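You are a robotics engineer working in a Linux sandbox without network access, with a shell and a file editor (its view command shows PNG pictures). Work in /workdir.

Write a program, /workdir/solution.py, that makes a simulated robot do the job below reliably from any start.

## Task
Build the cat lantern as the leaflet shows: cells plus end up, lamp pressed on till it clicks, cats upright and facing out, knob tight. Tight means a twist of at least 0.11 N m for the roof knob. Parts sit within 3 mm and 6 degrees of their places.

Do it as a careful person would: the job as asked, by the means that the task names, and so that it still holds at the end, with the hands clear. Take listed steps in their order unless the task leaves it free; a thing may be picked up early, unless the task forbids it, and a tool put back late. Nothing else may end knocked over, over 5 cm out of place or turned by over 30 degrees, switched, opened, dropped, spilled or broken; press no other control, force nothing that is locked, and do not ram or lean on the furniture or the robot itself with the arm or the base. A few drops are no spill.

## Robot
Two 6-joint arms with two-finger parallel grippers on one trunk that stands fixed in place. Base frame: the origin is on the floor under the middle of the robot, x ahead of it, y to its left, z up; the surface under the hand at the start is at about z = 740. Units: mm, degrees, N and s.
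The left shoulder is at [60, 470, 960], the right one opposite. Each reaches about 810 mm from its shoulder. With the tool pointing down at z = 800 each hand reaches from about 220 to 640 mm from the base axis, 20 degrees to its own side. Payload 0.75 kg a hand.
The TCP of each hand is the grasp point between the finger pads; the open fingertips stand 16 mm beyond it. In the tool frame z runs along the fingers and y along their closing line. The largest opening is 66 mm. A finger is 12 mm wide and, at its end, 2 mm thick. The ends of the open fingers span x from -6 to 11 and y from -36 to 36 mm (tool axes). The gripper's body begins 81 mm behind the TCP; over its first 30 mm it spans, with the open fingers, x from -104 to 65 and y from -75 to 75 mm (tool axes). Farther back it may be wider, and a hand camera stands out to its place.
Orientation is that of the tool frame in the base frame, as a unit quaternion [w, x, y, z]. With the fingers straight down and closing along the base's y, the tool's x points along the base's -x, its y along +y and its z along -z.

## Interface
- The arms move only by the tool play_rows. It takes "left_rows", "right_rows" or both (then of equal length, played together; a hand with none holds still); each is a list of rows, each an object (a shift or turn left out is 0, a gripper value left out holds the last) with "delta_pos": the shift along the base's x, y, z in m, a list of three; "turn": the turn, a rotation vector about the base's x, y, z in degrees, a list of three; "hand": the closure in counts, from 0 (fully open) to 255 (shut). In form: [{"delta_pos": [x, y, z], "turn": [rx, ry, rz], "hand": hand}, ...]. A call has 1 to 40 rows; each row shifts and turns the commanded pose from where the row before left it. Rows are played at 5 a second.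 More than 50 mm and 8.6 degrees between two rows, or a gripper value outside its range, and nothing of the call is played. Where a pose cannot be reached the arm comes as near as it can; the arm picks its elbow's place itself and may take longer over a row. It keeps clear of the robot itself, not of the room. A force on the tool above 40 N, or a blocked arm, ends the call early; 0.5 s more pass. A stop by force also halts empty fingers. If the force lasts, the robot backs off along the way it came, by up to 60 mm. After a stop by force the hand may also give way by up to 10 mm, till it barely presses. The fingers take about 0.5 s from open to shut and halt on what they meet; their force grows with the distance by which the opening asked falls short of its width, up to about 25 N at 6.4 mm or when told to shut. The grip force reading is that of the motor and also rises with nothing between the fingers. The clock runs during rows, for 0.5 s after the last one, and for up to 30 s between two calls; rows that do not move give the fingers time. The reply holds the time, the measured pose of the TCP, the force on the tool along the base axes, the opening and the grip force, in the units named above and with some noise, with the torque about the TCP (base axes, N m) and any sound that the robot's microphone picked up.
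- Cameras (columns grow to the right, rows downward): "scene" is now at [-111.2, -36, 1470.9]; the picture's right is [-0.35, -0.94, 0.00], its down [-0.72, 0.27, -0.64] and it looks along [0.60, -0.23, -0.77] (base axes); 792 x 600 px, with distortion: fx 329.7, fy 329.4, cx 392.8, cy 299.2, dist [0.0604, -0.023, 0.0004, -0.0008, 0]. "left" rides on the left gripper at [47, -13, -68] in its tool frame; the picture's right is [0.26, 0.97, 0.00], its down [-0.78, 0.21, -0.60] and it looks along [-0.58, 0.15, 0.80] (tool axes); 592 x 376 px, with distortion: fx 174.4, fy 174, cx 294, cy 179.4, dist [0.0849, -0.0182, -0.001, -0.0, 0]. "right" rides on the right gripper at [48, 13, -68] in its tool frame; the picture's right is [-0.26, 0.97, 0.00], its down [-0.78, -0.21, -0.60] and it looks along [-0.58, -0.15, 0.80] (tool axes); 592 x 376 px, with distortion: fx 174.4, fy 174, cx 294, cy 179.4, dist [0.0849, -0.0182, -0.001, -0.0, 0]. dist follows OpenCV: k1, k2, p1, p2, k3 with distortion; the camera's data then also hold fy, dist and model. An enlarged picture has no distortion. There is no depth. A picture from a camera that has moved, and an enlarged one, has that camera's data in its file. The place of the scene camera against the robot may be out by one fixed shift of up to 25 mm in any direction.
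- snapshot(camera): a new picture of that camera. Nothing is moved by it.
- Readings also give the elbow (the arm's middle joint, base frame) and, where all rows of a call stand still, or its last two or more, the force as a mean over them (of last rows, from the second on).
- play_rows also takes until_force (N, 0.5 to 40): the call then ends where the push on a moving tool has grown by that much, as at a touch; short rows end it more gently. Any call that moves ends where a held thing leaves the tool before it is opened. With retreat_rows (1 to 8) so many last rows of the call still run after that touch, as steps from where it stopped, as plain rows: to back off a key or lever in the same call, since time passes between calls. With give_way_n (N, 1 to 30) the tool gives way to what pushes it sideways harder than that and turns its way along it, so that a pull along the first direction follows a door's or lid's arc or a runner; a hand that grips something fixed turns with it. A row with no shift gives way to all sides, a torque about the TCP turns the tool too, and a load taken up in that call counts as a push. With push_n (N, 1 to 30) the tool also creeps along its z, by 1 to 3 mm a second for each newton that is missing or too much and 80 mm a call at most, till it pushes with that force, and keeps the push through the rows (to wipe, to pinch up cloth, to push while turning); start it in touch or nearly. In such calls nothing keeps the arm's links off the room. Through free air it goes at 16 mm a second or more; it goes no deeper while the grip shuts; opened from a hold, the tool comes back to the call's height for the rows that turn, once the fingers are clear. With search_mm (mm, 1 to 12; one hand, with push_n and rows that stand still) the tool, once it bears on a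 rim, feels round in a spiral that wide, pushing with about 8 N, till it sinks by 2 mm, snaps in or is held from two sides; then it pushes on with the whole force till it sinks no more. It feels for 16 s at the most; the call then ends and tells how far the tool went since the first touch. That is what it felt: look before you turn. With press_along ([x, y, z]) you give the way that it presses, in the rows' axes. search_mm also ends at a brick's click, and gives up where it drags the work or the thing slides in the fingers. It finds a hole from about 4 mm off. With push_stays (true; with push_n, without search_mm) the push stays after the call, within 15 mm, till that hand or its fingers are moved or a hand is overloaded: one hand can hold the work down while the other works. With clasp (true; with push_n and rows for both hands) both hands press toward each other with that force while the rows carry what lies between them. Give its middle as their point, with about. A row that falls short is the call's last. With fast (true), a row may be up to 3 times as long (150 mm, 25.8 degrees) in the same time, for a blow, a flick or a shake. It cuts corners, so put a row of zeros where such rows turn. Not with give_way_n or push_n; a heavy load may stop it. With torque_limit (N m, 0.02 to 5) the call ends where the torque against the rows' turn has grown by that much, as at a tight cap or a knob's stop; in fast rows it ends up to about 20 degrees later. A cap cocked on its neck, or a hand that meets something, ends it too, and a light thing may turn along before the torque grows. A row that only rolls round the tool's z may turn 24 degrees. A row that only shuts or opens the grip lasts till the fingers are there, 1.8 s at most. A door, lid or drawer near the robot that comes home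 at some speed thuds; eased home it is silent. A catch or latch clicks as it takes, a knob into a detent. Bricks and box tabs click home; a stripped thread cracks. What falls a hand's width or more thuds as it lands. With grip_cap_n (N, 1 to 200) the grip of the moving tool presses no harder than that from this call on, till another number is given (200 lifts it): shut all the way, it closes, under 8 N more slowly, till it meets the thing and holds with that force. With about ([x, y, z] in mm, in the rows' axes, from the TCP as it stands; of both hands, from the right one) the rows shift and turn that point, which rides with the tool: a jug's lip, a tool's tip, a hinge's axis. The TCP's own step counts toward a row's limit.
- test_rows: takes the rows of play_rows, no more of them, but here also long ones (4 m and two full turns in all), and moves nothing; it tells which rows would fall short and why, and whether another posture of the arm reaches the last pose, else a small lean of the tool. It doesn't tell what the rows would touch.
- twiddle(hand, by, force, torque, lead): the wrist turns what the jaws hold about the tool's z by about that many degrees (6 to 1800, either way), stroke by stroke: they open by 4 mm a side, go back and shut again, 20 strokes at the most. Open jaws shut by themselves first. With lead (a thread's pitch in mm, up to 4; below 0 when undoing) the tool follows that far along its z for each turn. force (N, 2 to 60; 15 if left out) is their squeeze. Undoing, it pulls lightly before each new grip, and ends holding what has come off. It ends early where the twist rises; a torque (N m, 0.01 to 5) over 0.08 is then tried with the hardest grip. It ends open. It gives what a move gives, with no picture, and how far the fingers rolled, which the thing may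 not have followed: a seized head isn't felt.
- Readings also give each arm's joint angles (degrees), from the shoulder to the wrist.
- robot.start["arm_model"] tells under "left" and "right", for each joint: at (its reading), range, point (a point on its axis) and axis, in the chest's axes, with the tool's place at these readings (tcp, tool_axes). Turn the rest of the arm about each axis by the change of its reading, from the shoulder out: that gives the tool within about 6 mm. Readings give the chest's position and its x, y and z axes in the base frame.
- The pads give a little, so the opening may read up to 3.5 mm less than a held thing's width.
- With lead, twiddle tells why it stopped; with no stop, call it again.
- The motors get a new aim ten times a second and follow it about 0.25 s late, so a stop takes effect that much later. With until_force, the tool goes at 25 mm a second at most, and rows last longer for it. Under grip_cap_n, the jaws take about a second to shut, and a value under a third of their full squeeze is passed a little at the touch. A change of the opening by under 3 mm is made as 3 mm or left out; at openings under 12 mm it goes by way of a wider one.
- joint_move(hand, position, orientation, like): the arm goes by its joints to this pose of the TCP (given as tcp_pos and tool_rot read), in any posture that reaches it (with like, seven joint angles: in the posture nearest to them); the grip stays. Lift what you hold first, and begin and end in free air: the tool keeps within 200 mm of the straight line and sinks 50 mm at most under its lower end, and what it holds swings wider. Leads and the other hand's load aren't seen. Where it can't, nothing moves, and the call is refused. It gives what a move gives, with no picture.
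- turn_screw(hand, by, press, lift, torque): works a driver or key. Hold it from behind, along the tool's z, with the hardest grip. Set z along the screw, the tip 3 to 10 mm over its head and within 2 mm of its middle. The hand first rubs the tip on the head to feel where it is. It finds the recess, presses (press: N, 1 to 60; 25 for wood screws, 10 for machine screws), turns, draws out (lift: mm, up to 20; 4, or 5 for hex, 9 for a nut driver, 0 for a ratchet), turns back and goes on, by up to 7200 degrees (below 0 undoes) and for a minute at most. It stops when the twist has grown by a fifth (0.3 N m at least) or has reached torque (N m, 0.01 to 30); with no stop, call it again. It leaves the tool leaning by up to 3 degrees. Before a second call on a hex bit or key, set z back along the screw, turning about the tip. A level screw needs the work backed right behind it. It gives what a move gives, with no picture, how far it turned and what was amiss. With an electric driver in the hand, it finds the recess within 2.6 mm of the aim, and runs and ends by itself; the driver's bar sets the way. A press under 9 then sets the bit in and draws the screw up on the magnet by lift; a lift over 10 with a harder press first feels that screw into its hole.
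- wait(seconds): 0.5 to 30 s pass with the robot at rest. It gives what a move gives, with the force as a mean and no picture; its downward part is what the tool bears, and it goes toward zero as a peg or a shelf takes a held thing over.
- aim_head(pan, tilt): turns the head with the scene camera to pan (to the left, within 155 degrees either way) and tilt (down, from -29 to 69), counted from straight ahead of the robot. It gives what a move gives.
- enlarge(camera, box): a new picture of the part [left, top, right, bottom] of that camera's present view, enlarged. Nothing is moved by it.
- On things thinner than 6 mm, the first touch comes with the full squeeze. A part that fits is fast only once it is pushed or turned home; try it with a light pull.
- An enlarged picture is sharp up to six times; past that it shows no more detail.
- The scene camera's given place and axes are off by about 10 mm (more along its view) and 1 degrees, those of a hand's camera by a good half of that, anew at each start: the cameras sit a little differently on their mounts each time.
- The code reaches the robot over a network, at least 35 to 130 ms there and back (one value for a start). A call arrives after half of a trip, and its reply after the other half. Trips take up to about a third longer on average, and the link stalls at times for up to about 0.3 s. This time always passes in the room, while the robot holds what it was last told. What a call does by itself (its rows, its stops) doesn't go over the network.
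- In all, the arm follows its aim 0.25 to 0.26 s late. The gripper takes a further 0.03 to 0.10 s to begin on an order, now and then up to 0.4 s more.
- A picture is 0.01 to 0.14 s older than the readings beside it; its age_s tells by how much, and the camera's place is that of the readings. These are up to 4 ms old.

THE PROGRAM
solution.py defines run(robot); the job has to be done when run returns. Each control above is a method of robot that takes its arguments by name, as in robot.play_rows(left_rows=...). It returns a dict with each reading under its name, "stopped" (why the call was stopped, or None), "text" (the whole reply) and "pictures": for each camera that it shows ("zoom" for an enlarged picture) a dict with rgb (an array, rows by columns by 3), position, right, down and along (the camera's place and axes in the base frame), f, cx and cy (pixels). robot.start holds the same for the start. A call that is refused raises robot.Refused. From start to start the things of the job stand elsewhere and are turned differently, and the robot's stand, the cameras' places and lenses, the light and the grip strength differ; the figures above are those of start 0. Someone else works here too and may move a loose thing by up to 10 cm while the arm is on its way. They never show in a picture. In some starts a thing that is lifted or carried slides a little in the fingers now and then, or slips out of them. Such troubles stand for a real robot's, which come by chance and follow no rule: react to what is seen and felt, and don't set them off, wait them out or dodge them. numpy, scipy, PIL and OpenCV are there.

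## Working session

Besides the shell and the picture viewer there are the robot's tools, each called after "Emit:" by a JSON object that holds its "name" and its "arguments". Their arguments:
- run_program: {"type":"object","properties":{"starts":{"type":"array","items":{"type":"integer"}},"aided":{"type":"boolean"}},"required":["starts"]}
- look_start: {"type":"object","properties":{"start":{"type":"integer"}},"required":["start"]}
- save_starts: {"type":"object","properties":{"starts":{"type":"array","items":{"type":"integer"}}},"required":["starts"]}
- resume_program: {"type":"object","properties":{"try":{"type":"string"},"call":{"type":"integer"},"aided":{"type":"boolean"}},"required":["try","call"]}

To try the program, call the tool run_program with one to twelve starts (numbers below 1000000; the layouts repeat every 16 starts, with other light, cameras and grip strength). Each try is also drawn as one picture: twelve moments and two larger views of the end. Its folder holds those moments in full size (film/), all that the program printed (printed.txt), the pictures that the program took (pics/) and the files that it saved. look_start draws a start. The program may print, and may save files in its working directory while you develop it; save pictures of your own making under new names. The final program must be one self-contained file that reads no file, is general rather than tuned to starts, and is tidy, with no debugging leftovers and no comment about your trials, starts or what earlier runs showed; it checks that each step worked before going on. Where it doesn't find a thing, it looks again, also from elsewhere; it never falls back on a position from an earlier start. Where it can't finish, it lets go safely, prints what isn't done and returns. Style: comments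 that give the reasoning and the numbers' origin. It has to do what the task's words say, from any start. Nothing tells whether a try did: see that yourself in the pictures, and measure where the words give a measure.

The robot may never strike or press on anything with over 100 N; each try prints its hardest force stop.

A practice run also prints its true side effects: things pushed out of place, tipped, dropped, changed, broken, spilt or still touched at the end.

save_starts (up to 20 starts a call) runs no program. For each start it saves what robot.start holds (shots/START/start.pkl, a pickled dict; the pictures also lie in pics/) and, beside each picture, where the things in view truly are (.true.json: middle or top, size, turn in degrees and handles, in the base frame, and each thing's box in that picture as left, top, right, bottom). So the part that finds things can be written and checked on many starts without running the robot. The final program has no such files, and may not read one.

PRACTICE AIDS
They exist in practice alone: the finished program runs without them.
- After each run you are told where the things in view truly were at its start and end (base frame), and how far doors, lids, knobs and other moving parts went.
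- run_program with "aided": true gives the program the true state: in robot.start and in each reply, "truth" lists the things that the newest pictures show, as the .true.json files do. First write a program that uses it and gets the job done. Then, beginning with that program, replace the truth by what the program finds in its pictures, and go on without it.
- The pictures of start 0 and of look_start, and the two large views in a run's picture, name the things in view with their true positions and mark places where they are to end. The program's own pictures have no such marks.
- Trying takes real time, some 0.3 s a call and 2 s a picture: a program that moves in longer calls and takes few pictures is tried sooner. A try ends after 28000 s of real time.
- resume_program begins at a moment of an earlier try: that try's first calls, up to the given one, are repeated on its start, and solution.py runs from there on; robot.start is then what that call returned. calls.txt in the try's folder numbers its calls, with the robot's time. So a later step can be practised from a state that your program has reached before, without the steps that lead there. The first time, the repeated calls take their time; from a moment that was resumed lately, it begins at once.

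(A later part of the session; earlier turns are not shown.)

```bash
cd /workdir && wc -l src/* && cat build.py && cat src/10_geometry.py src/20_shapes.py
```

```text
   160 src/10_geometry.py
    66 src/20_shapes.py
    25 src/25_gripper.py
   276 src/30_vision.py
    64 src/35_plan_view.py
    63 src/40_arm.py
   217 src/45_hand.py
    63 src/50_room.py
    81 src/52_parts.py
   186 src/55_finding.py
   319 src/60_bench.py
   240 src/65_planning.py
   422 src/70_building.py
  2182 total
import glob,sys,re,pickle,base64,zlib
# build.py                             -> final solution.py
# build.py dev [file.py] [RUN:CALL]... -> with the logging harness, an experiment, and states for resume_program
src='\n\n'.join(open(f).read() for f in sorted(glob.glob('/workdir/src/*.py')))
if len(sys.argv)>1:
    src=re.sub(r'(?m)^(\s*)#dbg ',r'\1',src)
    src+=open('/workdir/dev/state.py').read()+'\nSKIP=[]\n'; S={}
    for f in sys.argv[2:]:
        if ':' not in f: src+='\n'+open(f).read(); continue
        run,call=f.split(':'); d='/workdir/runs/'+run
        r=[x[2] for x in pickle.load(open(d+'/log.pkl','rb'))[:int(call)+1] if 't' in x[2]][-1]
        S[round(r['t'],1)]=pickle.load(open(d+'/states.pkl','rb'))[int(call)]
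    src+='\nSTATES=pickle.loads(zlib.decompress(base64.b64decode(%r)))\n'%base64.b64encode(zlib.compress(pickle.dumps(S)))
    src+=open('/workdir/dev/harness.py').read()
else:
    src=re.sub(r'(?m)^\s*#dbg .*\n','',src)
compile(src,'solution.py','exec')
open('/workdir/solution.py','w').write(src); print(len(src.split('\n')),'lines')
from contextlib import suppress

import cv2
import numpy as np
from scipy.optimize import linear_sum_assignment
from scipy.spatial import cKDTree
from scipy.spatial.transform import Rotation

# ---------------------------------------------------------------- poses
# A pose is a 4x4 matrix in mm.  A small change of one is a 6-vector in its own
# axes: a shift in mm, then a turn in degrees.

X, Y, Z = np.eye(3)
RAD = np.pi / 180
norm = np.linalg.norm


def unit(v):
    return v / np.maximum(norm(v, axis=-1, keepdims=True), 1e-12)


def turn(vector):
    """The rotation matrix of a rotation vector in degrees."""
    return cv2.Rodrigues(np.asarray(vector, float) * RAD)[0]


def turn_of(R):
    return Rotation.from_matrix(R[:3, :3]).as_rotvec(degrees=True)


def pose(p=(0, 0, 0), R=np.eye(3)):
    """A pose from a place and axes, or a stack of poses from stacks of them."""
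    T = np.zeros(np.broadcast_shapes(np.shape(p)[:-1], R.shape[:-2]) + (4, 4))
    T[..., :3, :3], T[..., :3, 3], T[..., 3, 3] = R, p, 1
    return T


def at(x=0, y=0, z=0, yaw=0):
    return pose((x, y, z), turn(Z * yaw))


def inv(T):
    R = np.swapaxes(T[..., :3, :3], -1, -2)
    return pose(-(R @ T[..., :3, 3:])[..., 0], R)


def carry(T, points):
    return np.asarray(points, float) @ T[:3, :3].T + T[:3, 3]


def nudged(T, change):
    return T @ pose(change[:3], turn(change[3:]))


def change_of(A, B):
    """The change that nudges pose A into pose B."""
    D = inv(A) @ B
    return np.r_[D[:3, 3], turn_of(D)]


def shifted(T, shift):
    return pose(T[..., :3, 3] + shift, T[..., :3, :3])


def spread(shift, angle):
    """The covariance of a pose from its standard deviations in mm and degrees."""
    return np.diag(np.r_[np.ones(3) * shift, np.ones(3) * angle] ** 2)


def transfer(T):
    """The matrix that turns a change of a frame into that of a frame fixed to it at T."""
    A = np.zeros((6, 6))
    A[:3, :3] = A[3:, 3:] = T[:3, :3].T
    A[:3, 3:] = T[:3, :3].T @ np.cross(np.eye(3), T[:3, 3]).T * RAD
    return A


def heading(angle):
    return np.array([np.cos(angle * RAD), np.sin(angle * RAD), 0])


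def bearing(v):
    return np.arctan2(v[1], v[0]) / RAD


def wrapped(angle, period=360):
    return (angle + period / 2) % period - period / 2


def angle_between(a, b):
    return np.arccos(np.clip((unit(a) * unit(b)).sum(-1), -1, 1)) / RAD


# ---------------------------------------------------------------- shapes

class Shape:
    """A surface: triangles with their colours, and the edges that may show in a picture."""

    def __init__(self, triangles, colours, edges, normals, sharp):
        self.triangles, self.colours = triangles, colours
        self.edges, self.normals, self.sharp = edges, normals, sharp
        corners = triangles.reshape(-1, 3)
        self.low, self.high = corners.min(0), corners.max(0)
        self.middle = (self.low + self.high) / 2
        self.radius = norm(corners - self.middle, axis=1).max()

    def moved(self, T):
        return Shape(carry(T, self.triangles), self.colours, carry(T, self.edges),
                     self.normals @ T[:3, :3].T, self.sharp)

    def around(self, count, phase=0):
        return joined(*(self.moved(at(yaw=phase + k * 360 / count)) for k in range(count)))


def joined(*shapes):
    return Shape(*(np.concatenate([getattr(s, name) for s in shapes])
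                   for name in ('triangles', 'colours', 'edges', 'normals', 'sharp')))


def loft(layers, colour):
    """The closed surface through outlines given as (corners, z).

    Corners run anticlockwise; layers go up the outside and down into any hollow.
    colour is one RGB value, or one for each band from the bottom cap to the top cap.
    """
    rings = [np.c_[outline, np.full(len(outline), z)] for outline, z in layers]
    rings = np.array([rings[0] * 0 + rings[0].mean(0), *rings, rings[-1] * 0 + rings[-1].mean(0)])
    ahead = np.roll(rings, -1, axis=1)
    a, b, c, d = rings[:-1], ahead[:-1], ahead[1:], rings[1:]
    normal = unit(np.cross(c - a, d - b))
    paint = np.broadcast_to(np.reshape(colour, (-1, 1, 3)), a.shape).astype(float)
    triangles = np.concatenate([np.stack([a, b, c], 2)[1:], np.stack([a, c, d], 2)[:-1]])
    colours = np.concatenate([paint[1:], paint[:-1]])
    edges = np.concatenate([np.stack([a, b], 2)[1:], np.stack([a, d], 2)[1:-1]]).reshape(-1, 2, 3)
    normals = np.concatenate([np.stack([normal[:-1], normal[1:]], 2),
                              np.stack([np.roll(normal, 1, axis=1), normal], 2)[1:-1]]).reshape(-1, 2, 3)
    # Faces that meet at over 35 degrees, or differ in colour, show their edge from any side.
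    sharp = (normals[:, 0] * normals[:, 1]).sum(1) < np.cos(35 * RAD)
    sharp[:paint[1:, :, 0].size] |= (paint[1:] != paint[:-1]).any(2).ravel()
    return Shape(triangles.reshape(-1, 3, 3), colours.reshape(-1, 3), edges, normals, sharp)


def polygon(count, radius, phase=0):
    return radius * np.array([heading(phase + k * 360 / count)[:2] for k in range(count)])


def slab(x0, x1, y0, y1):
    return np.array([[x1, y1], [x0, y1], [x0, y0], [x1, y0]], float)


def rectangle(x, y):
    return slab(-x / 2, x / 2, -y / 2, y / 2)


def lathe(profile, colour, count=24, phase=0):
    return loft([(polygon(count, r, phase), z) for r, z in profile], colour)


def block(x, y, z0, z1, colour):
    return loft([(rectangle(x, y), z0), (rectangle(x, y), z1)], colour)
# ---------------------------------------------------------------- the kit
# Sizes are measured in enlarged pictures of the parts, to about 0.1 mm.  The board's frame has
# its origin on the board under the middle of the lantern's base, x away from the robot, z up.

BROWN, GREY, BLACK, WOOD = (165, 100, 58), (70, 65, 65), (42, 29, 18), (227, 200, 148)
CREAM, ORANGE, STEEL, WHITE = (188, 159, 120), (235, 180, 85), (195, 190, 185), (215, 210, 202)
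BLUE, GOLD, AMBER, YELLOW = (56, 57, 78), (190, 135, 45), (225, 190, 140), (228, 220, 148)

BOARD_X, BOARD_Y, TABLE_Z = 135, 369, -14    # half sizes; the table lies one board's thickness lower
CORNER = 54.0                                # from the lantern's middle to a post
SILL = 20.6                                  # height of the sockets and of the sills between them
CUP = 15.5                                   # from the middle to a cell's cup
POST_HOLDERS = [(-7.8 + 55 * i, 122 + 50 * j) for i in range(3) for j in range(2)]
PANEL_RACKS = [(-7.8 + 55 * i, 245 + 80 * j) for i in range(3) for j in range(2)]
CELL_RINGS = [(-88, 245 + 45 * i) for i in range(3)]
FRAME_REST = (66, -170, 9)


def triangle(flat, apex):
    """A triangle with cut corners, one of them toward -x, by its sides' distances from the middle."""
    y = (apex - flat / 2) / np.sin(60 * RAD)
    return np.array([turn(Z * 120 * k) @ [flat, side * y, 0] for k in range(3) for side in (-1, 1)])[:, :2]


def rib(bevel):
    """The outline of one of a post's three ribs, which lies toward -x between two grooves."""
    radius, groove = 8.5 - bevel, 1.85 + bevel
    lip = np.arcsin(groove / radius) / RAD
    outer = [radius * heading(a) for a in np.linspace(120 + lip, 240 - lip, 5)]
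    return np.array(outer + [turn(Z * 240) @ [3.3, -groove, 0], turn(Z * 120) @ [3.3, groove, 0]])[:, :2]


BASE = joined(
    lathe([(69, 0), (69, 7.1), (68, 8)], BROWN, 6, 30),
    block(6, 42, 8, SILL - 0.1, BROWN).moved(at(CORNER * np.cos(30 * RAD))).around(6),
    loft([(triangle(7.25, 9.25), 8), (triangle(7.25, 9.25), SILL), (triangle(4.95, 6.95), SILL),
          (triangle(4.05, 6.05), SILL - 1.2), (triangle(4.05, 6.05), 8.5)], BROWN).moved(at(CORNER)).around(6, 30),
    lathe([(9.47, 8), (9.47, 26.5), (8.4, 26.5), (7.45, 25.5), (7.45, 8.5)], BROWN).moved(at(CUP)).around(3),
    lathe([(4, 8), (4, 65.5), (3, 66.6)], STEEL, 16))
BOARD = joined(
    block(2 * BOARD_X, 2 * BOARD_Y, TABLE_Z, 0, WOOD),
    block(8.8, 27.6, 0, 7.6, GREY).moved(at(63.4)).around(3),
    *(lathe([(10.4, 0), (10.4, 12.6), (8.3, 12.6), (8.3, 0.5)], GREY, 16).moved(at(*p)) for p in CELL_RINGS),
    *(lathe([(9.9, 0), (9.9, 12.5), (7.5, 12.5), (7.5, 0.5)], GREY, 16).moved(at(*p)) for p in POST_HOLDERS),
    *(loft([(rectangle(10.6, 54.7), 0), (rectangle(10.6, 54.7), 12), (rectangle(4, 47.7), 12),
            (rectangle(4, 47.7), 0.5)], GREY).moved(at(*p)) for p in PANEL_RACKS))
POST = joined(
    loft([(triangle(3, 5), 0), (triangle(3.9, 5.9), 0.9), (triangle(3.9, 5.9), 11.2)], BLACK),
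    loft([(rib(0), 11.2), (rib(0), 83), (rib(0.9), 84)], BLACK).around(3),
    lathe([(3.8, 11.2), (3.8, 84)], BLACK, 6, 30),
    lathe([(2.95, 84), (2.95, 89.3), (1.35, 90.9)], BLACK, 12))
PANEL = block(3.05, 46.4, 0, 70.4, CREAM)
FRAME = joined(
    block(10, 38.5, 0.8, 7.7, ORANGE).moved(at(CORNER * np.cos(30 * RAD))).around(6),
    lathe([(3.4, 1.3), (4.7, 0), (9.05, 0), (9.05, 8), (4.7, 8), (3.4, 6.7), (3.4, 1.3)], ORANGE, 16)
    .moved(at(CORNER)).around(6, 30))
CELL = lathe([(6.4, 0), (7.07, 0.8), (7.07, 34.25), (7.07, 48.85), (6.55, 49.65), (2.75, 49.65), (2.75, 50.2)],
             [BLUE] * 3 + [WHITE] * 3 + [STEEL] * 2)
LAMP = lathe([(4.2, 8), (4.2, 1.1), (5.3, 0), (23.05, 0), (23.05, 8), (9.95, 8), (9.95, 18), (5, 18.2), (5, 19.6)],
             [WHITE] * 8 + [YELLOW] * 2, 32)
DIFFUSER = lathe([(10.5, 13.6), (10.5, 1), (11.5, 0), (13.57, 0), (13.57, 12.6), (12.5, 15.45), (3, 17.3)], AMBER, 32)
KNOB = lathe([(4.3, 9), (4.3, 0), (8.65, 0), (8.95, 0.3), (8.95, 10), (13.3, 12.05), (13.3, 22.1), (8.2, 25.9), (3, 26.4)], GOLD)
ROOF = joined(
    loft([(slab(38.2, 40.2, -15, 15), 0), (slab(38.2, 41.4, -15, 15), 2), (slab(38.2, 41.4, -15, 15), 6.8)], BROWN).around(6),
    lathe([(68, 6.8), (68, 9.3), (16.05, 33.5), (16.05, 46.3), (15.1, 47.8)], BROWN, 6, 30),
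    lathe([(3.9, 47.8), (3.9, 56.4), (3.3, 57)], STEEL, 12))
```

```bash
cd /workdir && cat src/40_arm.py src/45_hand.py
```

```text
# ---------------------------------------------------------------- kinematics
# Lengths as in robot.start["arm_model"].  Joints: waist, shoulder, elbow, forearm roll, wrist
# pitch, wrist roll.  The limits keep some degrees from the joints' ends, from a straight elbow
# (11 degrees) and from a straight wrist, where the robot's own solver might change posture.

UPPER_ARM, FOREARM, HAND = np.array([59.55, 0, 300]), 300, 199.744
LOWEST = np.array([-120, -60, 20, -160, 10, -168])
HIGHEST = np.array([120, 66, 160, 160, 120, 168])


def about(axis, angle):
    """Rotation matrices about the coordinate axis 0, 1 or 2, for any number of angles."""
    c, s = np.cos(np.asarray(angle) * RAD), np.sin(np.asarray(angle) * RAD)
    R = np.zeros(c.shape + (3, 3))
    i, j = (axis + 1) % 3, (axis + 2) % 3
    R[..., axis, axis], R[..., i, i], R[..., j, j], R[..., i, j], R[..., j, i] = 1, c, c, -s, s
    return R


def chain(q):
    """The tool's pose in the shoulder's frame, and a point and the axis of each joint."""
    R = [about(2, q[0])]
    for axis, angle in zip((1, 1, 2, 1, 2), q[1:]):
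        R.append(R[-1] @ about(axis, angle))
    elbow = R[1] @ UPPER_ARM
    wrist = elbow + R[2][:, 2] * FOREARM
    points = np.array([0 * Z, 0 * Z, elbow, wrist, wrist, wrist])
    axes = np.array([r[:, k] for r, k in zip(R, (2, 1, 1, 2, 1, 2))])
    return pose(wrist + R[5][:, 2] * HAND, R[5]), points, axes


def leverage(q, point):
    """How a point on the tool shifts (mm) and turns (degrees) with a degree of each joint: 6 x 6."""
    _, points, axes = chain(q)
    return np.c_[np.cross(axes, point - points) * RAD, axes].T


def joints_for(T):
    """The joints, elbow up, that give these tool poses; a straight elbow where out of reach."""
    wrist = T[..., :3, 3] - T[..., :3, 2] * HAND
    upper, crank = norm(UPPER_ARM), np.arctan2(UPPER_ARM[0], UPPER_ARM[2])
    bend = np.arccos(np.clip(((wrist ** 2).sum(-1) - upper ** 2 - FOREARM ** 2) / (2 * upper * FOREARM), -1, 1))
    lean = (np.arctan2(norm(wrist[..., :2], axis=-1), wrist[..., 2])
            - np.arctan2(FOREARM * np.sin(bend), upper + FOREARM * np.cos(bend)))
    waist = np.arctan2(wrist[..., 1], wrist[..., 0])
    M = np.swapaxes(about(2, waist / RAD) @ about(1, (lean + bend) / RAD), -1, -2) @ T[..., :3, :3]
    return np.stack([waist, lean - crank, bend + crank, np.arctan2(M[..., 1, 2], M[..., 0, 2]),
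                     np.arccos(np.clip(M[..., 2, 2], -1, 1)), np.arctan2(M[..., 2, 1], -M[..., 2, 0])], -1) / RAD


def room_in_joints(q):
    return np.minimum(q - LOWEST, HIGHEST - q).min(-1)


def weight_on_joints(q):
    """The torques (N m) of the arm's own weight, from the masses of a ViperX 300's links."""
    T, points, axes = chain(q)
    elbow, wrist = points[2:4]
    masses = ((1, 0.79, 0.68 * elbow), (2, 0.32, elbow + 0.35 * (wrist - elbow)),
              (3, 0.41, elbow + 0.84 * (wrist - elbow)), (4, 0.115, wrist + 45 * T[:3, 2]),
              (5, 0.6, wrist + 120 * T[:3, 2] - 12 * T[:3, 0]))
    return sum(kg * 0.00981 * (np.cross(Z, middle - points) * axes).sum(1) * (np.arange(6) <= link)
               for link, kg, middle in masses)
# ---------------------------------------------------------------- an arm

SAG = np.array([0, 0.13, 0.17, 0.8, 0.8, 0.8])       # degrees that a joint gives per N m
PLAY = np.array([0.12, 0.14, 0.1, 0.18, 0.2, 0.17])  # degrees that friction leaves it behind its command,
DRAG = np.array([0, 0.09, 0.08, 0.1, 0.1, 0.1])      # and how many more per N m
WOBBLE = spread(0.6, 0.18)                           # how far any move strays from its aim, by chance
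WIDEST = 66.0
# What is unknown of an arm at first: the zeros of its joints, its shoulder's place against the
# board (as far as the scene camera is off) and its camera's place on the hand.
DOUBT = np.array([0.6, 0.6, 0.6, 2.5, 2.5, 2.5, 15, 15, 5, 0.3, 0.3, 1.5, 5, 5, 5, 0.6, 0.6, 0.6])
SCATTER = spread(0.4, 0.15)                          # what a calibrated arm is still off by


def quaternion_pose(position, q):
    return pose(position, Rotation.from_quat(np.roll(q, -1)).as_matrix())


def camera_pose(picture):
    axes = np.array([picture['right'], picture['down'], picture['along']]).T
    return pose(picture['position'], Rotation.from_matrix(axes).as_matrix())


class Arm:
    """An arm, its calibration against the board, and moves that allow for its soft joints."""

    def __init__(self, robot, side):
        self.robot, self.side = robot, side
        self.sign = 1 if side == 'left' else -1
        self.shoulder = at(60, 470 * self.sign, 960)
        self.stand = self.shoulder
        self.errors, self.doubt, self.sightings = np.zeros(18), np.diag(DOUBT ** 2), []
        self.local = np.eye(4)
        self.cap, self.sounds, self.goal, self.shunned = 200, [], None, []
        self.tool = Frame(np.eye(4))
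        self.lens = inv(self.reading(robot.start)) @ camera_pose(robot.start['pictures'][side])
        self.camera = Frame(self.lens, parent=self.tool)
        self.fingers = [Frame(np.eye(4), parent=self.tool, shape=shape) for shape in FINGERS]
        self.forearm = Frame(np.eye(4), shape=LOWER_ARM)
        self.body = [*self.fingers, Frame(np.eye(4), parent=self.tool, shape=PALMS[side]), self.forearm]
        self.read(robot.start)
        # For each joint an offset and factors on its sag and its play; then how far off self.sent may be.
        self.habits = np.repeat([0.0, 1, 1], 6)
        self.habit_doubt = np.diag(np.repeat([0.04, 0.15, 0.2, 0], 6) ** 2)
        self.lose_track()

    def reading(self, reply):
        return quaternion_pose(reply[self.side + '_tcp_pos'], reply[self.side + '_tool_rot'])

    def read(self, reply):
        """Takes the readings.  Joint angles and tool pose are both rounded, so they are averaged."""
        q = np.delete(reply[self.side + '_joint angles'], 2) * np.array([-self.sign, 1, 1] * 2)
        q[5] *= -self.sign
        T, told = chain(q)[0], inv(self.shoulder) @ self.reading(reply)
        J = leverage(q, T[:3, 3])
        miss = np.r_[told[:3, 3] - T[:3, 3], turn_of(told @ inv(T))]
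        self.q = q + np.linalg.solve(J.T @ J + 2 * np.eye(6), J.T @ miss)
        self.width = reply[self.side + '_gripper_width']
        self.twist = -np.dot(reply[self.side + '_torque'], self.reading(reply)[:3, 2])
        self.sounds += [reply['heard']] if reply.get('heard') else []
        #dbg self.force = np.array(reply[self.side + '_ft_force'])
        self.update()

    def update(self):
        self.tool.T = self.tool_at(self.q)
        self.camera.T = nudged(self.lens, self.errors[12:])
        for finger, way in zip(self.fingers, (1, -1)):
            finger.T = at(y=way * self.width / 2)
        self.forearm.T = self.tool.T @ self.wrist(self.q)

    def wrist(self, q):
        """The forearm's end in the tool's frame."""
        q = q + self.errors[:6]
        return pose(-HAND * Z, about(2, -q[..., 5]) @ about(1, -q[..., 4]))

    def base(self):
        return self.local @ nudged(self.stand, self.errors[6:12])

    def tool_at(self, q):
        """Where the tool truly is, in the board's frame, at these joint readings."""
        return self.base() @ chain(q + self.errors[:6])[0]

    def joints(self, T):
        return joints_for(inv(self.base()) @ T) - self.errors[:6]

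    def camera_at(self, q):
        """The camera's pose at these readings, and how it changes with each of the errors."""
        T = chain(q + self.errors[:6])[0] @ nudged(self.lens, self.errors[12:])
        J = np.kron(np.eye(2), T[:3, :3].T) @ leverage(q + self.errors[:6], T[:3, 3])
        return nudged(self.stand, self.errors[6:12]) @ T, np.c_[J, transfer(T), np.eye(6)]

    def tool_doubt(self):
        J = transfer(inv(self.camera.T)) @ self.camera_at(self.q)[1]
        return J @ self.doubt @ J.T + SCATTER

    def calibrate(self):
        """Adds the tool's pose as just measured, and finds the errors that explain all such poses."""
        J = transfer(self.camera.T)
        self.sightings.append((self.q, self.camera.place(), np.linalg.inv(J @ (self.tool.cov + SCATTER) @ J.T)))
        for _ in range(3):
            information, pull = np.diag(DOUBT ** -2), -self.errors / DOUBT ** 2
            for q, seen, weight in self.sightings:
                T, J = self.camera_at(q)
                miss = change_of(T, seen)
                weight = weight / (1 + miss @ weight @ miss / 12)
                information, pull = information + J.T @ weight @ J, pull + J.T @ weight @ miss
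            self.doubt = np.linalg.inv(information)
            self.errors = self.errors + self.doubt @ pull
        self.local = np.eye(4)
        self.update()

    def shift(self, motion):
        """Carries all that is known of the arm's place along with a motion against the board."""
        self.stand, self.local = motion @ self.stand, np.eye(4)
        self.sightings = [(q, motion @ seen, weight) for q, seen, weight in self.sightings]
        self.update()

    def anchor(self, seen):
        """Makes the readings agree, in postures near this one, with the camera's pose as seen."""
        self.update()
        self.local = nudged(np.eye(4), change_of(np.eye(4), seen @ inv(self.camera.place()) @ self.local))
        self.update()

    def lag(self, q, way, push=0 * Z):
        """The matrix that gives, from the habits, how far each joint stays behind its command.

        way is the sign of each joint's motion, and push the force (N) that the tool is to exert.
        """
        load = weight_on_joints(q) + leverage(q, chain(q)[0][:3, 3])[:3].T @ push / -(1000 * RAD)
        return np.hstack([np.eye(6), np.diag(-SAG * load), np.diag(way * (PLAY + DRAG * np.abs(load)))])

    def lose_track(self):
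        """Guesses the commanded pose anew, after the robot has changed it by itself."""
        self.sent = chain(self.q + self.lag(self.q, 0) @ self.habits)[0]
        self.habit_doubt[18:], self.habit_doubt[:, 18:] = 0, 0
        self.habit_doubt[18:, 18:] = spread(8, 0.5)

    def learn(self, command, way):
        """A Kalman filter's step: the joints that were sliding at a move's end show their lag."""
        sliding = np.abs(way) > 0.9
        J = leverage(self.q, chain(self.q)[0][:3, 3])
        back = np.linalg.solve(J.T @ J + 0.01 * np.eye(6), J.T)
        H = np.hstack([self.lag(self.q, way), back])[sliding]
        miss = (command - self.q)[sliding] - H[:, :18] @ self.habits
        noise = (back @ WOBBLE @ back.T + 0.07 ** 2 * np.eye(6))[np.ix_(sliding, sliding)]
        self.habit_doubt[:6, :6] += 0.01 ** 2 * np.eye(6)
        surprise = miss @ np.linalg.solve(H @ self.habit_doubt @ H.T + noise, miss)
        #dbg if surprise>15: dbg('   surprise',self.side,surprise,miss,sliding*1)
        if surprise > 40:
            self.habit_doubt[18:, 18:] += spread(3, 0.3)
        gain = self.habit_doubt @ H.T @ np.linalg.inv(H @ self.habit_doubt @ H.T + noise)
        step = gain @ miss
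        self.habits += step[:18]
        self.sent = pose(self.sent[:3, 3] - step[18:21], turn(-step[21:]) @ self.sent[:3, :3])
        self.habit_doubt -= gain @ H @ self.habit_doubt

    def follow(self, path, free=True, push=0, **stops):
        """Moves through these joint readings, a row for each, and returns the last reply.

        Each joint is commanded ahead by its lag, and by its share of a downward push (N): a
        command that merely lay deeper would shove sideways too, as the joints are not equally
        stiff.  The last row takes push and play back, or the joints would creep on.  Only free
        moves are learned from.
        """
        path = np.array([self.q, *path])
        last, commands = len(path) - 1, []
        forces = np.minimum(np.arange(last + 1) / min(last, 3), 1)[:, None] * -Z * push
        aims = np.array([q + (self.lag(q, 0, f) - self.lag(q, 0)) @ self.habits for q, f in zip(path, forces)])
        for k in range(1, last + 1):
            way = np.clip((aims[min(k + 1, last)] - aims[max(k - 3, 0)]) / 0.05, -1, 1)
            commands.append(path[k] + self.lag(path[k], way, forces[k]) @ self.habits)
        rest = path[-1] + self.lag(path[-1], 0) @ self.habits
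        reply = self.send([chain(q)[0] for q in commands + commands[-1:] * 2 + [rest]], **stops)
        if free and not reply['stopped']:
            self.learn(commands[-1], way * ((self.q - path[max(last - 3, 0)]) * way > 0.05))
        return reply

    def send(self, poses, **stops):
        """Plays rows that take the commanded pose through these poses of the shoulder's frame."""
        rows = []
        for T in poses:
            shift, swing = T[:3, 3] - self.sent[:3, 3], turn_of(T @ inv(self.sent))
            count = int(max(norm(shift) / 49, norm(swing) / 8.5)) + 1
            rows += [{'delta_pos': (shift / count / 1000).tolist(), 'turn': (swing / count).tolist()}] * count
            self.sent = T
        for start in range(0, len(rows), 40):
            reply = self.robot.play_rows(**{self.side + '_rows': rows[start:start + 40]}, **stops)
            self.read(reply)
            if reply['stopped']:
                self.lose_track()
                break
        return reply

    def swing(self, stops, pace=1):
        """Goes by the joints through these joint readings; at pace 1 nearly as fast as rows may."""
        path, q = [], self.q
        for goal in stops:
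            probes = [chain(p)[0] for p in np.linspace(q, goal, 9)]
            steps = np.array([change_of(a, b) for a, b in zip(probes, probes[1:])])
            count = int(8 / pace * max(norm(steps[:, :3], axis=1).max() / 42, norm(steps[:, 3:], axis=1).max() / 8)) + 1
            path += list(np.linspace(q, goal, count + 1)[1:])
            q = goal
        # The last two rows are halved, so that the arm does not swing past its goal.
        before = ([self.q] + path)[-2]
        return self.follow(path[:-1] + [0.4 * before + 0.6 * q, 0.1 * before + 0.9 * q, q])

    def slide(self, T, pace=15, free=True, push=0):
        """Goes straight to a tool pose, by pace mm a row."""
        change = change_of(self.tool.T, T)
        count = int(max(norm(change[:3]) / pace, norm(change[3:]) / 4)) + 1
        shares = [*np.arange(1, count) / count, *[1 - 0.25 / count] * int(norm(change[:3]) > 6), 1]
        return self.follow([self.joints(nudged(self.tool.T, change * share)) for share in shares], free, push)

    def grip(self, width, most=200):
        """Sets the opening; 0 shuts the fingers, with their full force or with so many newtons at most."""
        counts = int(np.clip(round(255 * (1 - width / WIDEST)), 0, 255))
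        cap, self.cap = {'grip_cap_n': most} if most != self.cap else {}, most
        self.read(self.robot.play_rows(**{self.side + '_rows': [{'hand': counts}]}, **cap))
```

```bash
cd /workdir && cat src/25_gripper.py src/30_vision.py src/35_plan_view.py
```

```text
# ---------------------------------------------------------------- the robot and the room
# The hand is measured in the scene camera's pictures and given in the tool's frame.

def box(x0, x1, y0, y1, z0, z1):
    return loft([(slab(x0, x1, y0, y1), z0), (slab(x0, x1, y0, y1), z1)], GREY)


def finger(way):
    """A finger whose tip touches y = 0, from sections (z, x from, x to, y from, y to)."""
    sections = [(-78, -15, 21, 7, 32), (-56, -27, 25, 7.4, 33), (-42, -22.8, 20, 6, 27.7), (16, -1.6, 8.5, 0, 1.7)]
    return loft([(slab(x0, x1, *sorted((way * y0, way * y1))), z) for z, x0, x1, y0, y1 in sections], GREY)


FINGERS = [finger(1), finger(-1)]
# The rail, the wrist, the housing and its stalk on the back of the hand, and the hand's camera.
PALMS = {side: joined(box(-20, 22, -75, 75, -111, -75), box(-28, 28, -28, 28, -200, -111),
                      box(-106, -55, -23, 23, -142, -92), box(-55, -20, -18, 18, -135, -88),
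                      box(34, 66, y - 15, y + 15, -92, -60)) for side, y in (('left', -13), ('right', 13))}
LOWER_ARM = box(-42, 42, -34, 34, -300, 22)
PINCH = np.array([3.4, 0, 11])                   # the middle of the pads, 5 mm behind the tips
DECK = box(-150, 180, -620, 620, 700, 835)       # the plate that the arms stand on, in the robot's frame
# The leaflet leans back by 30.5 degrees behind the board.  The wedge holds it wherever it may stand there.
LEAFLET = loft([(slab(0.59 * z, 0.59 * z + 4, -211, 211), z) for z in np.linspace(0, 262, 19)], WHITE)
LEAFLET_REST = (180, 35, TABLE_Z + 1)
WEDGE = loft([(slab(z / 2 - 42, 200, -310, 310), z) for z in range(0, 300, 20)], WHITE)
# ---------------------------------------------------------------- seeing
# Poses are measured by laying the edges of the shapes over those of a picture.

class Frame:
    """An uncertain pose in a parent frame (the board, if none), and the shape that stands there."""

    def __init__(self, T, cov=None, parent=None, shape=None):
        self.T, self.cov, self.parent, self.shape = T, cov, parent, shape

    def place(self):
        return self.T if self.parent is None else self.parent.place() @ self.T

    def rides_on(self, other):
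        return self is other or self.parent is not None and self.parent.rides_on(other)

    def attach(self, parent):
        self.T = self.place() if parent is None else inv(parent.place()) @ self.place()
        self.parent = parent


class View:
    """An enlarged picture (these have no distortion) and the frame of its camera."""

    def __init__(self, picture, camera):
        self.camera, self.covers, self.light = camera, [], np.zeros(3)
        self.f, self.centre = picture['f'], np.array([picture['cx'], picture['cy']])
        smooth = cv2.GaussianBlur(np.asarray(picture['rgb'], np.float32), (0, 0), 0.9)
        self.smooth, self.size = cv2.convertScaleAbs(smooth), np.array(smooth.shape[1::-1])
        # Whole numbers spare memory; the slopes count in sixteenths of a grey level a pixel.
        self.gx, self.gy = (np.int16(np.round(cv2.Sobel(smooth, cv2.CV_32F, k, 1 - k, scale=2))) for k in (1, 0))
        # Most pixels lie on no edge, so the median slope is the camera's grain.
        self.faint = max(32.0, 2.5 * float(np.median(np.hypot(self.gx[::3, ::3], self.gy[::3, ::3]))))
        self.found = self.distances = None

    def freeze(self, covers):
        """Makes the view fit to keep: notes where its camera and the robot's own parts now are."""
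        self.camera = Frame(self.camera.place()) if self.camera.parent else self.camera
        self.covers = [Frame(thing.place(), shape=thing.shape) for thing in covers]
        return self

    def pixels(self, points):
        """Where points given in the camera's axes show."""
        return points[..., :2] / np.maximum(points[..., 2:], 1e-6) * self.f + self.centre

    def project(self, points):
        return self.pixels(carry(inv(self.camera.place()), points))

    def rays(self, pixels):
        flat = (np.asarray(pixels, float) - self.centre) / self.f
        return np.concatenate([flat, np.ones_like(flat[..., :1])], -1)

    def on_level(self, pixels, z):
        """The points at height z that these pixels show."""
        T = self.camera.place()
        way = self.rays(pixels) @ T[:3, :3].T
        return T[:3, 3] + way * ((z - T[2, 3]) / way[..., 2:])

    def inside(self, pixels, border=4):
        return ((pixels > border) & (pixels < self.size - 1 - border)).all(-1)

    def read(self, image, pixels):
        grid = np.asarray(pixels, np.float32).reshape(len(pixels), -1, 2)
        values = cv2.remap(image, grid, None, cv2.INTER_LINEAR, borderMode=cv2.BORDER_REPLICATE)
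        return np.float32(values).reshape(*np.shape(pixels)[:-1], -1)

    def edge_distances(self):
        """For each of 8 directions, every pixel's distance in quarter pixels to the nearest edge that faces that way."""
        if self.distances is None:
            best = np.argmax(np.hypot(self.gx, self.gy), 2)[..., None]
            gx, gy = (np.take_along_axis(g, best, 2)[..., 0] for g in (self.gx, self.gy))
            self.found = cv2.Canny(gx, gy, self.faint, 1.8 * self.faint, L2gradient=True) > 0
            way = np.arctan2(gy, gx) * (8 / np.pi)
            blanks = (np.uint8(~self.found | (np.abs(wrapped(way - k, 8)) > 0.9)) for k in range(8))
            self.distances = np.array([np.uint8(np.minimum(4 * cv2.distanceTransform(blank, cv2.DIST_L2, 3) + 0.5, 255))
                                       for blank in blanks])
        return self.distances

    def surfaces(self, things):
        """The triangles that face the camera within its view, in its axes, and whose they are."""
        back = inv(self.camera.place())
        low, high = self.rays([[0, 0], self.size])[:, :2]
        found, owners = [np.zeros((0, 3, 3))], [np.zeros((0, 2), int)]
        for k, thing in enumerate(things):
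            t = carry(back @ thing.place(), thing.shape.triangles)
            out = (t[..., :2] < low * t[..., 2:]).all(1) | (t[..., :2] > high * t[..., 2:]).all(1)
            keep = np.flatnonzero(~out.any(1))
            keep = keep[(np.cross(t[keep, 0], t[keep, 1]) * t[keep, 2]).sum(1) < 0]
            found.append(t[keep])
            owners.append(np.c_[np.full(len(keep), k), keep])
        return np.concatenate(found), np.concatenate(owners)

    def covered(self, things):
        """A picture that is 1 where these things show."""
        mask = np.zeros(self.size[::-1], np.uint8)
        for corners in self.surfaces(things)[0]:
            kept = []
            for a, b in zip(corners, np.roll(corners, -1, axis=0)):
                kept += [a] if a[2] > 5 else []
                kept += [a + (b - a) * (5 - a[2]) / (b[2] - a[2])] if (a[2] > 5) != (b[2] > 5) else []
            if kept:
                cv2.fillConvexPoly(mask, np.round(self.pixels(np.array(kept))).astype(np.int32), 1)
        return mask

    def cast(self, triangles, pixels):
        """The depth of the nearest of these triangles at each pixel, and its index (-1 for none)."""
        rays = self.rays(pixels).astype(np.float32)
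        sides = np.cross(triangles, np.roll(triangles, -1, axis=1))
        volume = (sides[:, 0] * triangles[:, 2]).sum(1)
        walls = unit(sides).astype(np.float32)
        depth, index = np.full(len(rays), np.inf), np.full(len(rays), -1)
        for start in range(0, len(rays), 1000):
            i, j = np.nonzero(np.logical_and.reduce([rays[start:start + 1000] @ walls[:, k].T <= 0
                                                     for k in range(3)]))
            i += start
            far = volume[j] / np.minimum((rays[i] * sides[j].sum(1)).sum(1), -1e-9)
            order = np.argsort(-far)
            depth[i[order]], index[i[order]] = far[order], j[order]
        return depth, index


class Outline:
    """Points along those edges of some things that a view should show."""

    def __init__(self, view, things, others, most=700, whole=False):
        self.view, self.things = view, things
        back = inv(view.camera.place())
        ends, owner = [], []
        for k, thing in enumerate(things):
            T, shape = back @ thing.place(), thing.shape
            e = carry(T, shape.edges)
            facing = ((shape.normals @ T[:3, :3].T) * unit(e[:, :1])).sum(2) < 0
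            shows = (facing[:, 0] != facing[:, 1]) | (shape.sharp & facing.any(1))
            ends.append(e[shows & (e[..., 2].max(1) > 20)])
            owner.append(np.full(len(ends[-1]), k))
        ends, owner = np.concatenate(ends), np.concatenate(owner)
        # Cut edges short 20 mm before the camera, then space points evenly in the picture.
        for a, b in ((0, 1), (1, 0)):
            near = ends[:, a, 2] < 20
            part = (20 - ends[near, a, 2:]) / (ends[near, b, 2:] - ends[near, a, 2:])
            ends[near, a] += part * (ends[near, b] - ends[near, a])
        px = view.pixels(ends)
        length = norm(px[:, 1] - px[:, 0], axis=1)
        length[(px < 0).all(1).any(1) | (px > view.size).all(1).any(1)] = 0
        total = np.cumsum(length)
        along = np.arange(2, total[-1] if len(total) else 0, 4.0)
        edge = np.searchsorted(total, along)
        part = (1 - (total[edge] - along) / length[edge])[:, None]
        pixels = px[edge, 0] * (1 - part) + px[edge, 1] * part
        keep = np.flatnonzero(view.inside(pixels, 6))
        keep = keep[::1 + len(keep) // (2 * most)]
        edge, part, pixels = edge[keep], part[keep], pixels[keep]
        depth = 1 / ((1 - part[:, 0]) / ends[edge, 0, 2] + part[:, 0] / ends[edge, 1, 2])
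        solid = things if whole else things + [t for t in others if t not in things] + view.covers
        front = view.cast(view.surfaces(solid)[0], pixels)[0]
        keep = np.flatnonzero(front > depth - 0.3)
        edge = edge[keep]
        self.pixels, self.owner = pixels[keep], owner[edge]
        self.points = view.rays(self.pixels) * depth[keep, None]
        self.normal = unit(px[edge, 1] - px[edge, 0]) @ [[0, 1], [-1, 0]]
        # An edge is found to about 0.4 pixel, and the shapes are true to about 0.1 mm.
        self.noise = np.hypot(0.4, 0.1 * view.f / depth[keep])

    def motion(self, free):
        """How each point moves in the picture with a change of the free frames: points x 2 x 6n."""
        view, p = self.view, self.points
        lens = np.zeros((len(p), 2, 3))
        lens[:, 0, 0] = lens[:, 1, 1] = view.f / p[:, 2]
        lens[:, :, 2] = -view.f * p[:, :2] / p[:, 2:] ** 2
        columns = []
        for frame in free:
            T = inv(view.camera.place()) @ frame.place()
            sign = np.array([int(t.rides_on(frame)) for t in self.things]) - view.camera.rides_on(frame)
            swing = np.cross(T[:3, :3].T, (p - T[:3, 3])[:, None]).transpose(0, 2, 1) * RAD
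            columns.append(np.concatenate([lens @ T[:3, :3], lens @ swing], 2) * sign[self.owner, None, None])
        return np.concatenate(columns, 2)

    def candidates(self, reach):
        """The three clearest edges across each point: their offsets in pixels and their weights."""
        view, steps = self.view, np.arange(-reach - 1, reach + 2)
        spots = self.pixels[:, None] + steps[:, None] * self.normal[:, None]
        n, gx, gy = self.normal[:, None, None], view.read(view.gx, spots), view.read(view.gy, spots)
        slope = (gx * n[..., 0] + gy * n[..., 1]) / 1.5
        across = norm(slope, axis=2)[:, 1:-1]
        aslant = norm(gx * n[..., 1] - gy * n[..., 0], axis=2)[:, 1:-1] / 1.5
        # The lens blurs light, which goes about as the square of the grey level; so the edge is
        # where that square is steepest.  The grey level itself is steepest nearer the dark side.
        steep = norm(slope * (view.read(view.smooth, spots) + 10), axis=2)
        a, b, c = steep[:, :-2], steep[:, 1:-1], steep[:, 2:]
        peak = (b > a) & (b >= c) & (across > view.faint) & (aslant < 0.6 * across)
        offset = steps[1:-1] + 0.5 * (a - c) / np.minimum(a - 2 * b + c, -1e-6) * peak
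        weight = peak * across / (across + 3 * view.faint)
        best = np.argsort(-weight, 1)[:, :3]
        return np.take_along_axis(offset, best, 1), np.take_along_axis(weight, best, 1)

    def agreement(self):
        """Which points have an edge of the picture right under them."""
        if not len(self.pixels):
            return np.zeros(0, bool)
        offset, weight = self.candidates(4)
        return ((weight > 0) & (np.abs(offset) < 0.8 + 1.5 * self.noise[:, None])).any(1)


def block_diagonal(blocks):
    M = np.zeros((6 * len(blocks),) * 2)
    for k, b in enumerate(blocks):
        M[6 * k:6 * k + 6, 6 * k:6 * k + 6] = b
    return M


def search(outlines, free, cov):
    """The change, within the reach of cov, that brings the outlines nearest to edges of the pictures.

    Many guesses are scored, and the best ones bred, while the tolerated distance shrinks.
    """
    random = np.random.default_rng(0)
    root = np.linalg.cholesky(cov)
    picks = [slice(None, None, 1 + len(o.pixels) // 220) for o in outlines]
    moves = [o.motion(free)[pick] @ root for o, pick in zip(outlines, picks)]
    flat = np.concatenate(moves).reshape(-1, len(cov))
    power, axes = np.linalg.eigh(flat.T @ flat / len(flat))
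    swing = np.sqrt(np.maximum(power, 1e-9))
    tolerance = 1.5
    while np.prod(np.maximum(1, 2.5 * swing / tolerance)) > 3000:
        tolerance *= 1.15
    guesses = random.standard_normal((4000, len(cov))) * 1.25 * (swing > 0.3 * tolerance)
    guesses[0] = 0
    while True:
        score = -0.004 * (guesses ** 2).sum(1)
        for o, pick, move in zip(outlines, picks, moves):
            distances = o.view.edge_distances()
            way = np.round(np.arctan2(o.normal[pick, 1], o.normal[pick, 0]) * 8 / np.pi).astype(int) % 8
            u, v = (np.clip(np.float32(guesses) @ np.float32(move[:, k] @ axes).T + o.pixels[pick, k] + 0.5,
                            0, o.view.size[k] - 1).astype(np.int32) for k in (0, 1))
            near = distances[way, v, u] / np.float32(4 * tolerance)
            score += (1 / (1 + near * near)).sum(1) / (len(flat) / 2)
        best = guesses[np.argsort(-score)[:50]]
        if tolerance <= 1.5:
            return root @ axes @ best[0]
        jitter = np.minimum(0.7 * tolerance / swing, 0.4)
        guesses = np.r_[best, np.repeat(best, 24, 0) + random.standard_normal((1200, len(cov))) * jitter]
        tolerance = max(1.5, 0.7 * tolerance)


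def fit(views, things, free, others, wide=True):
    """Moves the free frames till the things lie on the pictures' edges, within their covariances.

    Returns the share of the outline that agrees, the number of its points and the new covariances.
    """
    first = [frame.T for frame in free]
    cov = block_diagonal([frame.cov for frame in free])
    prior = np.linalg.inv(cov)
    information = prior
    for reach in ((0,) if wide else ()) + (6, 3):
        outlines = [o for o in (Outline(view, things, others) for view in views) if len(o.pixels) > 5]
        if not outlines:
            return 0.0, 0, [frame.cov for frame in free]
        if reach == 0:
            step = search(outlines, free, cov)
        else:
            J = np.concatenate([(o.motion(free) * o.normal[..., None]).sum(1) for o in outlines])
            offset, weight = (np.concatenate(c) for c in zip(*(o.candidates(reach) for o in outlines)))
            noise = np.concatenate([o.noise for o in outlines])[:, None]
            gone = np.concatenate([change_of(T, frame.T) for T, frame in zip(first, free)])
            step = np.zeros(len(cov))
            for slack in np.geomspace(reach / 2.5, reach / 8, 7):
                miss = offset - (J @ step)[:, None]
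                like = weight * np.exp(-0.5 * miss ** 2 / (slack ** 2 + noise ** 2))
                # Neighbouring points err alike, so about eight of them count as one.
                share = like / (like.sum(1, keepdims=True) + 0.15) / noise ** 2 / 8
                information = prior + (J * share.sum(1)[:, None]).T @ J
                step = np.linalg.solve(information, J.T @ (share * offset).sum(1) - prior @ gone)
        for k, frame in enumerate(free):
            frame.T = nudged(frame.T, step[6 * k:6 * k + 6])
    agree = ((weight > 0) & (np.abs(offset - (J @ step)[:, None]) < 0.6 + 1.5 * noise)).any(1)
    after = np.linalg.inv(information)
    return agree.mean(), len(agree), [after[k:k + 6, k:k + 6] for k in range(0, len(after), 6)]
# ---------------------------------------------------------------- finding the board from far off

def drawn_flat(eye, things, corner, size, step):
    """The things as seen from eye, thrown onto the board's plane: rows along y, step mm a pixel."""
    image = np.zeros((size[1], size[0], 3), np.float32)
    triangles = np.concatenate([carry(t.place(), t.shape.triangles) for t in things])
    colours = np.concatenate([t.shape.colours for t in things])
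    rays = triangles - eye
    shown = np.flatnonzero(((np.cross(rays[:, 0], rays[:, 1]) * rays[:, 2]).sum(1) < 0)
                           & (rays[..., 2].max(1) < -20))
    spots = (eye - rays * eye[2] / np.minimum(rays[..., 2:], -20))[..., :2]
    spots = np.round((spots - corner) / step * 16).astype(np.int32)
    for k in shown[np.argsort(triangles[shown, :, 2].mean(1))]:
        cv2.fillConvexPoly(image, spots[k], colours[k].tolist(), cv2.LINE_8, 4)
    return image


def contrast(image, valid, blur):
    """How each pixel's colour stands out from its surroundings, whatever the light."""
    weight = valid[..., None].astype(np.float32)
    level = np.log(image + 30) * weight
    around = cv2.GaussianBlur(level, (0, 0), blur) / (cv2.GaussianBlur(weight, (0, 0), blur)[..., None] + 1e-3)
    return np.tanh(2 * (level - around)) * weight


def board_offset(view, things, covers, reach, yaws):
    """The shift and turn in the board's plane that take a camera to its place, and the match (0 to 1).

    The picture is thrown onto that plane, and a drawing of the things is slid over it.
    """
    step, half = 3, np.array([BOARD_X, BOARD_Y])
    drawing = drawn_flat(view.camera.place()[:3, 3], things, -half, 2 * half // step, step)
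    pattern = contrast(drawing, drawing.any(2), 10)
    size = 2 * (half + reach) // step
    grid = np.stack([*np.meshgrid(np.arange(size[0]), np.arange(size[1])), np.zeros(size[::-1])], -1)
    grid = grid * step - [*(half + reach), 0]
    covered = view.covered(covers)
    best = (-1, None)
    for yaw in yaws:
        pixels = view.project(carry(at(yaw=yaw), grid))
        valid = view.inside(pixels) & (view.read(covered, pixels)[..., 0] == 0)
        seen = contrast(view.read(view.smooth, pixels), valid, 10)
        power = cv2.matchTemplate(np.float32(valid), (pattern ** 2).sum(2), cv2.TM_CCORR)
        clutter = cv2.matchTemplate((seen ** 2).sum(2), np.ones_like(pattern[..., 0]), cv2.TM_CCORR)
        score = cv2.matchTemplate(seen, pattern, cv2.TM_CCORR) / np.sqrt(
            np.maximum(power, 0.2 * (pattern ** 2).sum()) * np.maximum(clutter, 1))
        _, top, _, spot = cv2.minMaxLoc(score)
        if top > best[0]:
            best = (top, inv(at(yaw=yaw) @ at(*(np.array(spot) * step - reach))))
    return best[1], best[0]


def register(view, frame, things, others, reach):
    """Moves a frame that bears a camera, from up to reach mm off, till its picture fits the things."""
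    offset, match = board_offset(view, things, others, reach, range(-9, 10, 3))
    frame.T = offset @ frame.T
    # What is left after that is mostly a swing of the camera about the board's middle.
    J = transfer(frame.T)
    frame.cov = J @ spread((3, 3, 8), 2) @ J.T
    for _ in range(2):
        agree, count, (cov,) = fit([view], things, [frame], others)
        frame.cov = 0.1 * frame.cov + cov
    frame.cov = cov
    return agree if match > 0.25 else 0
```

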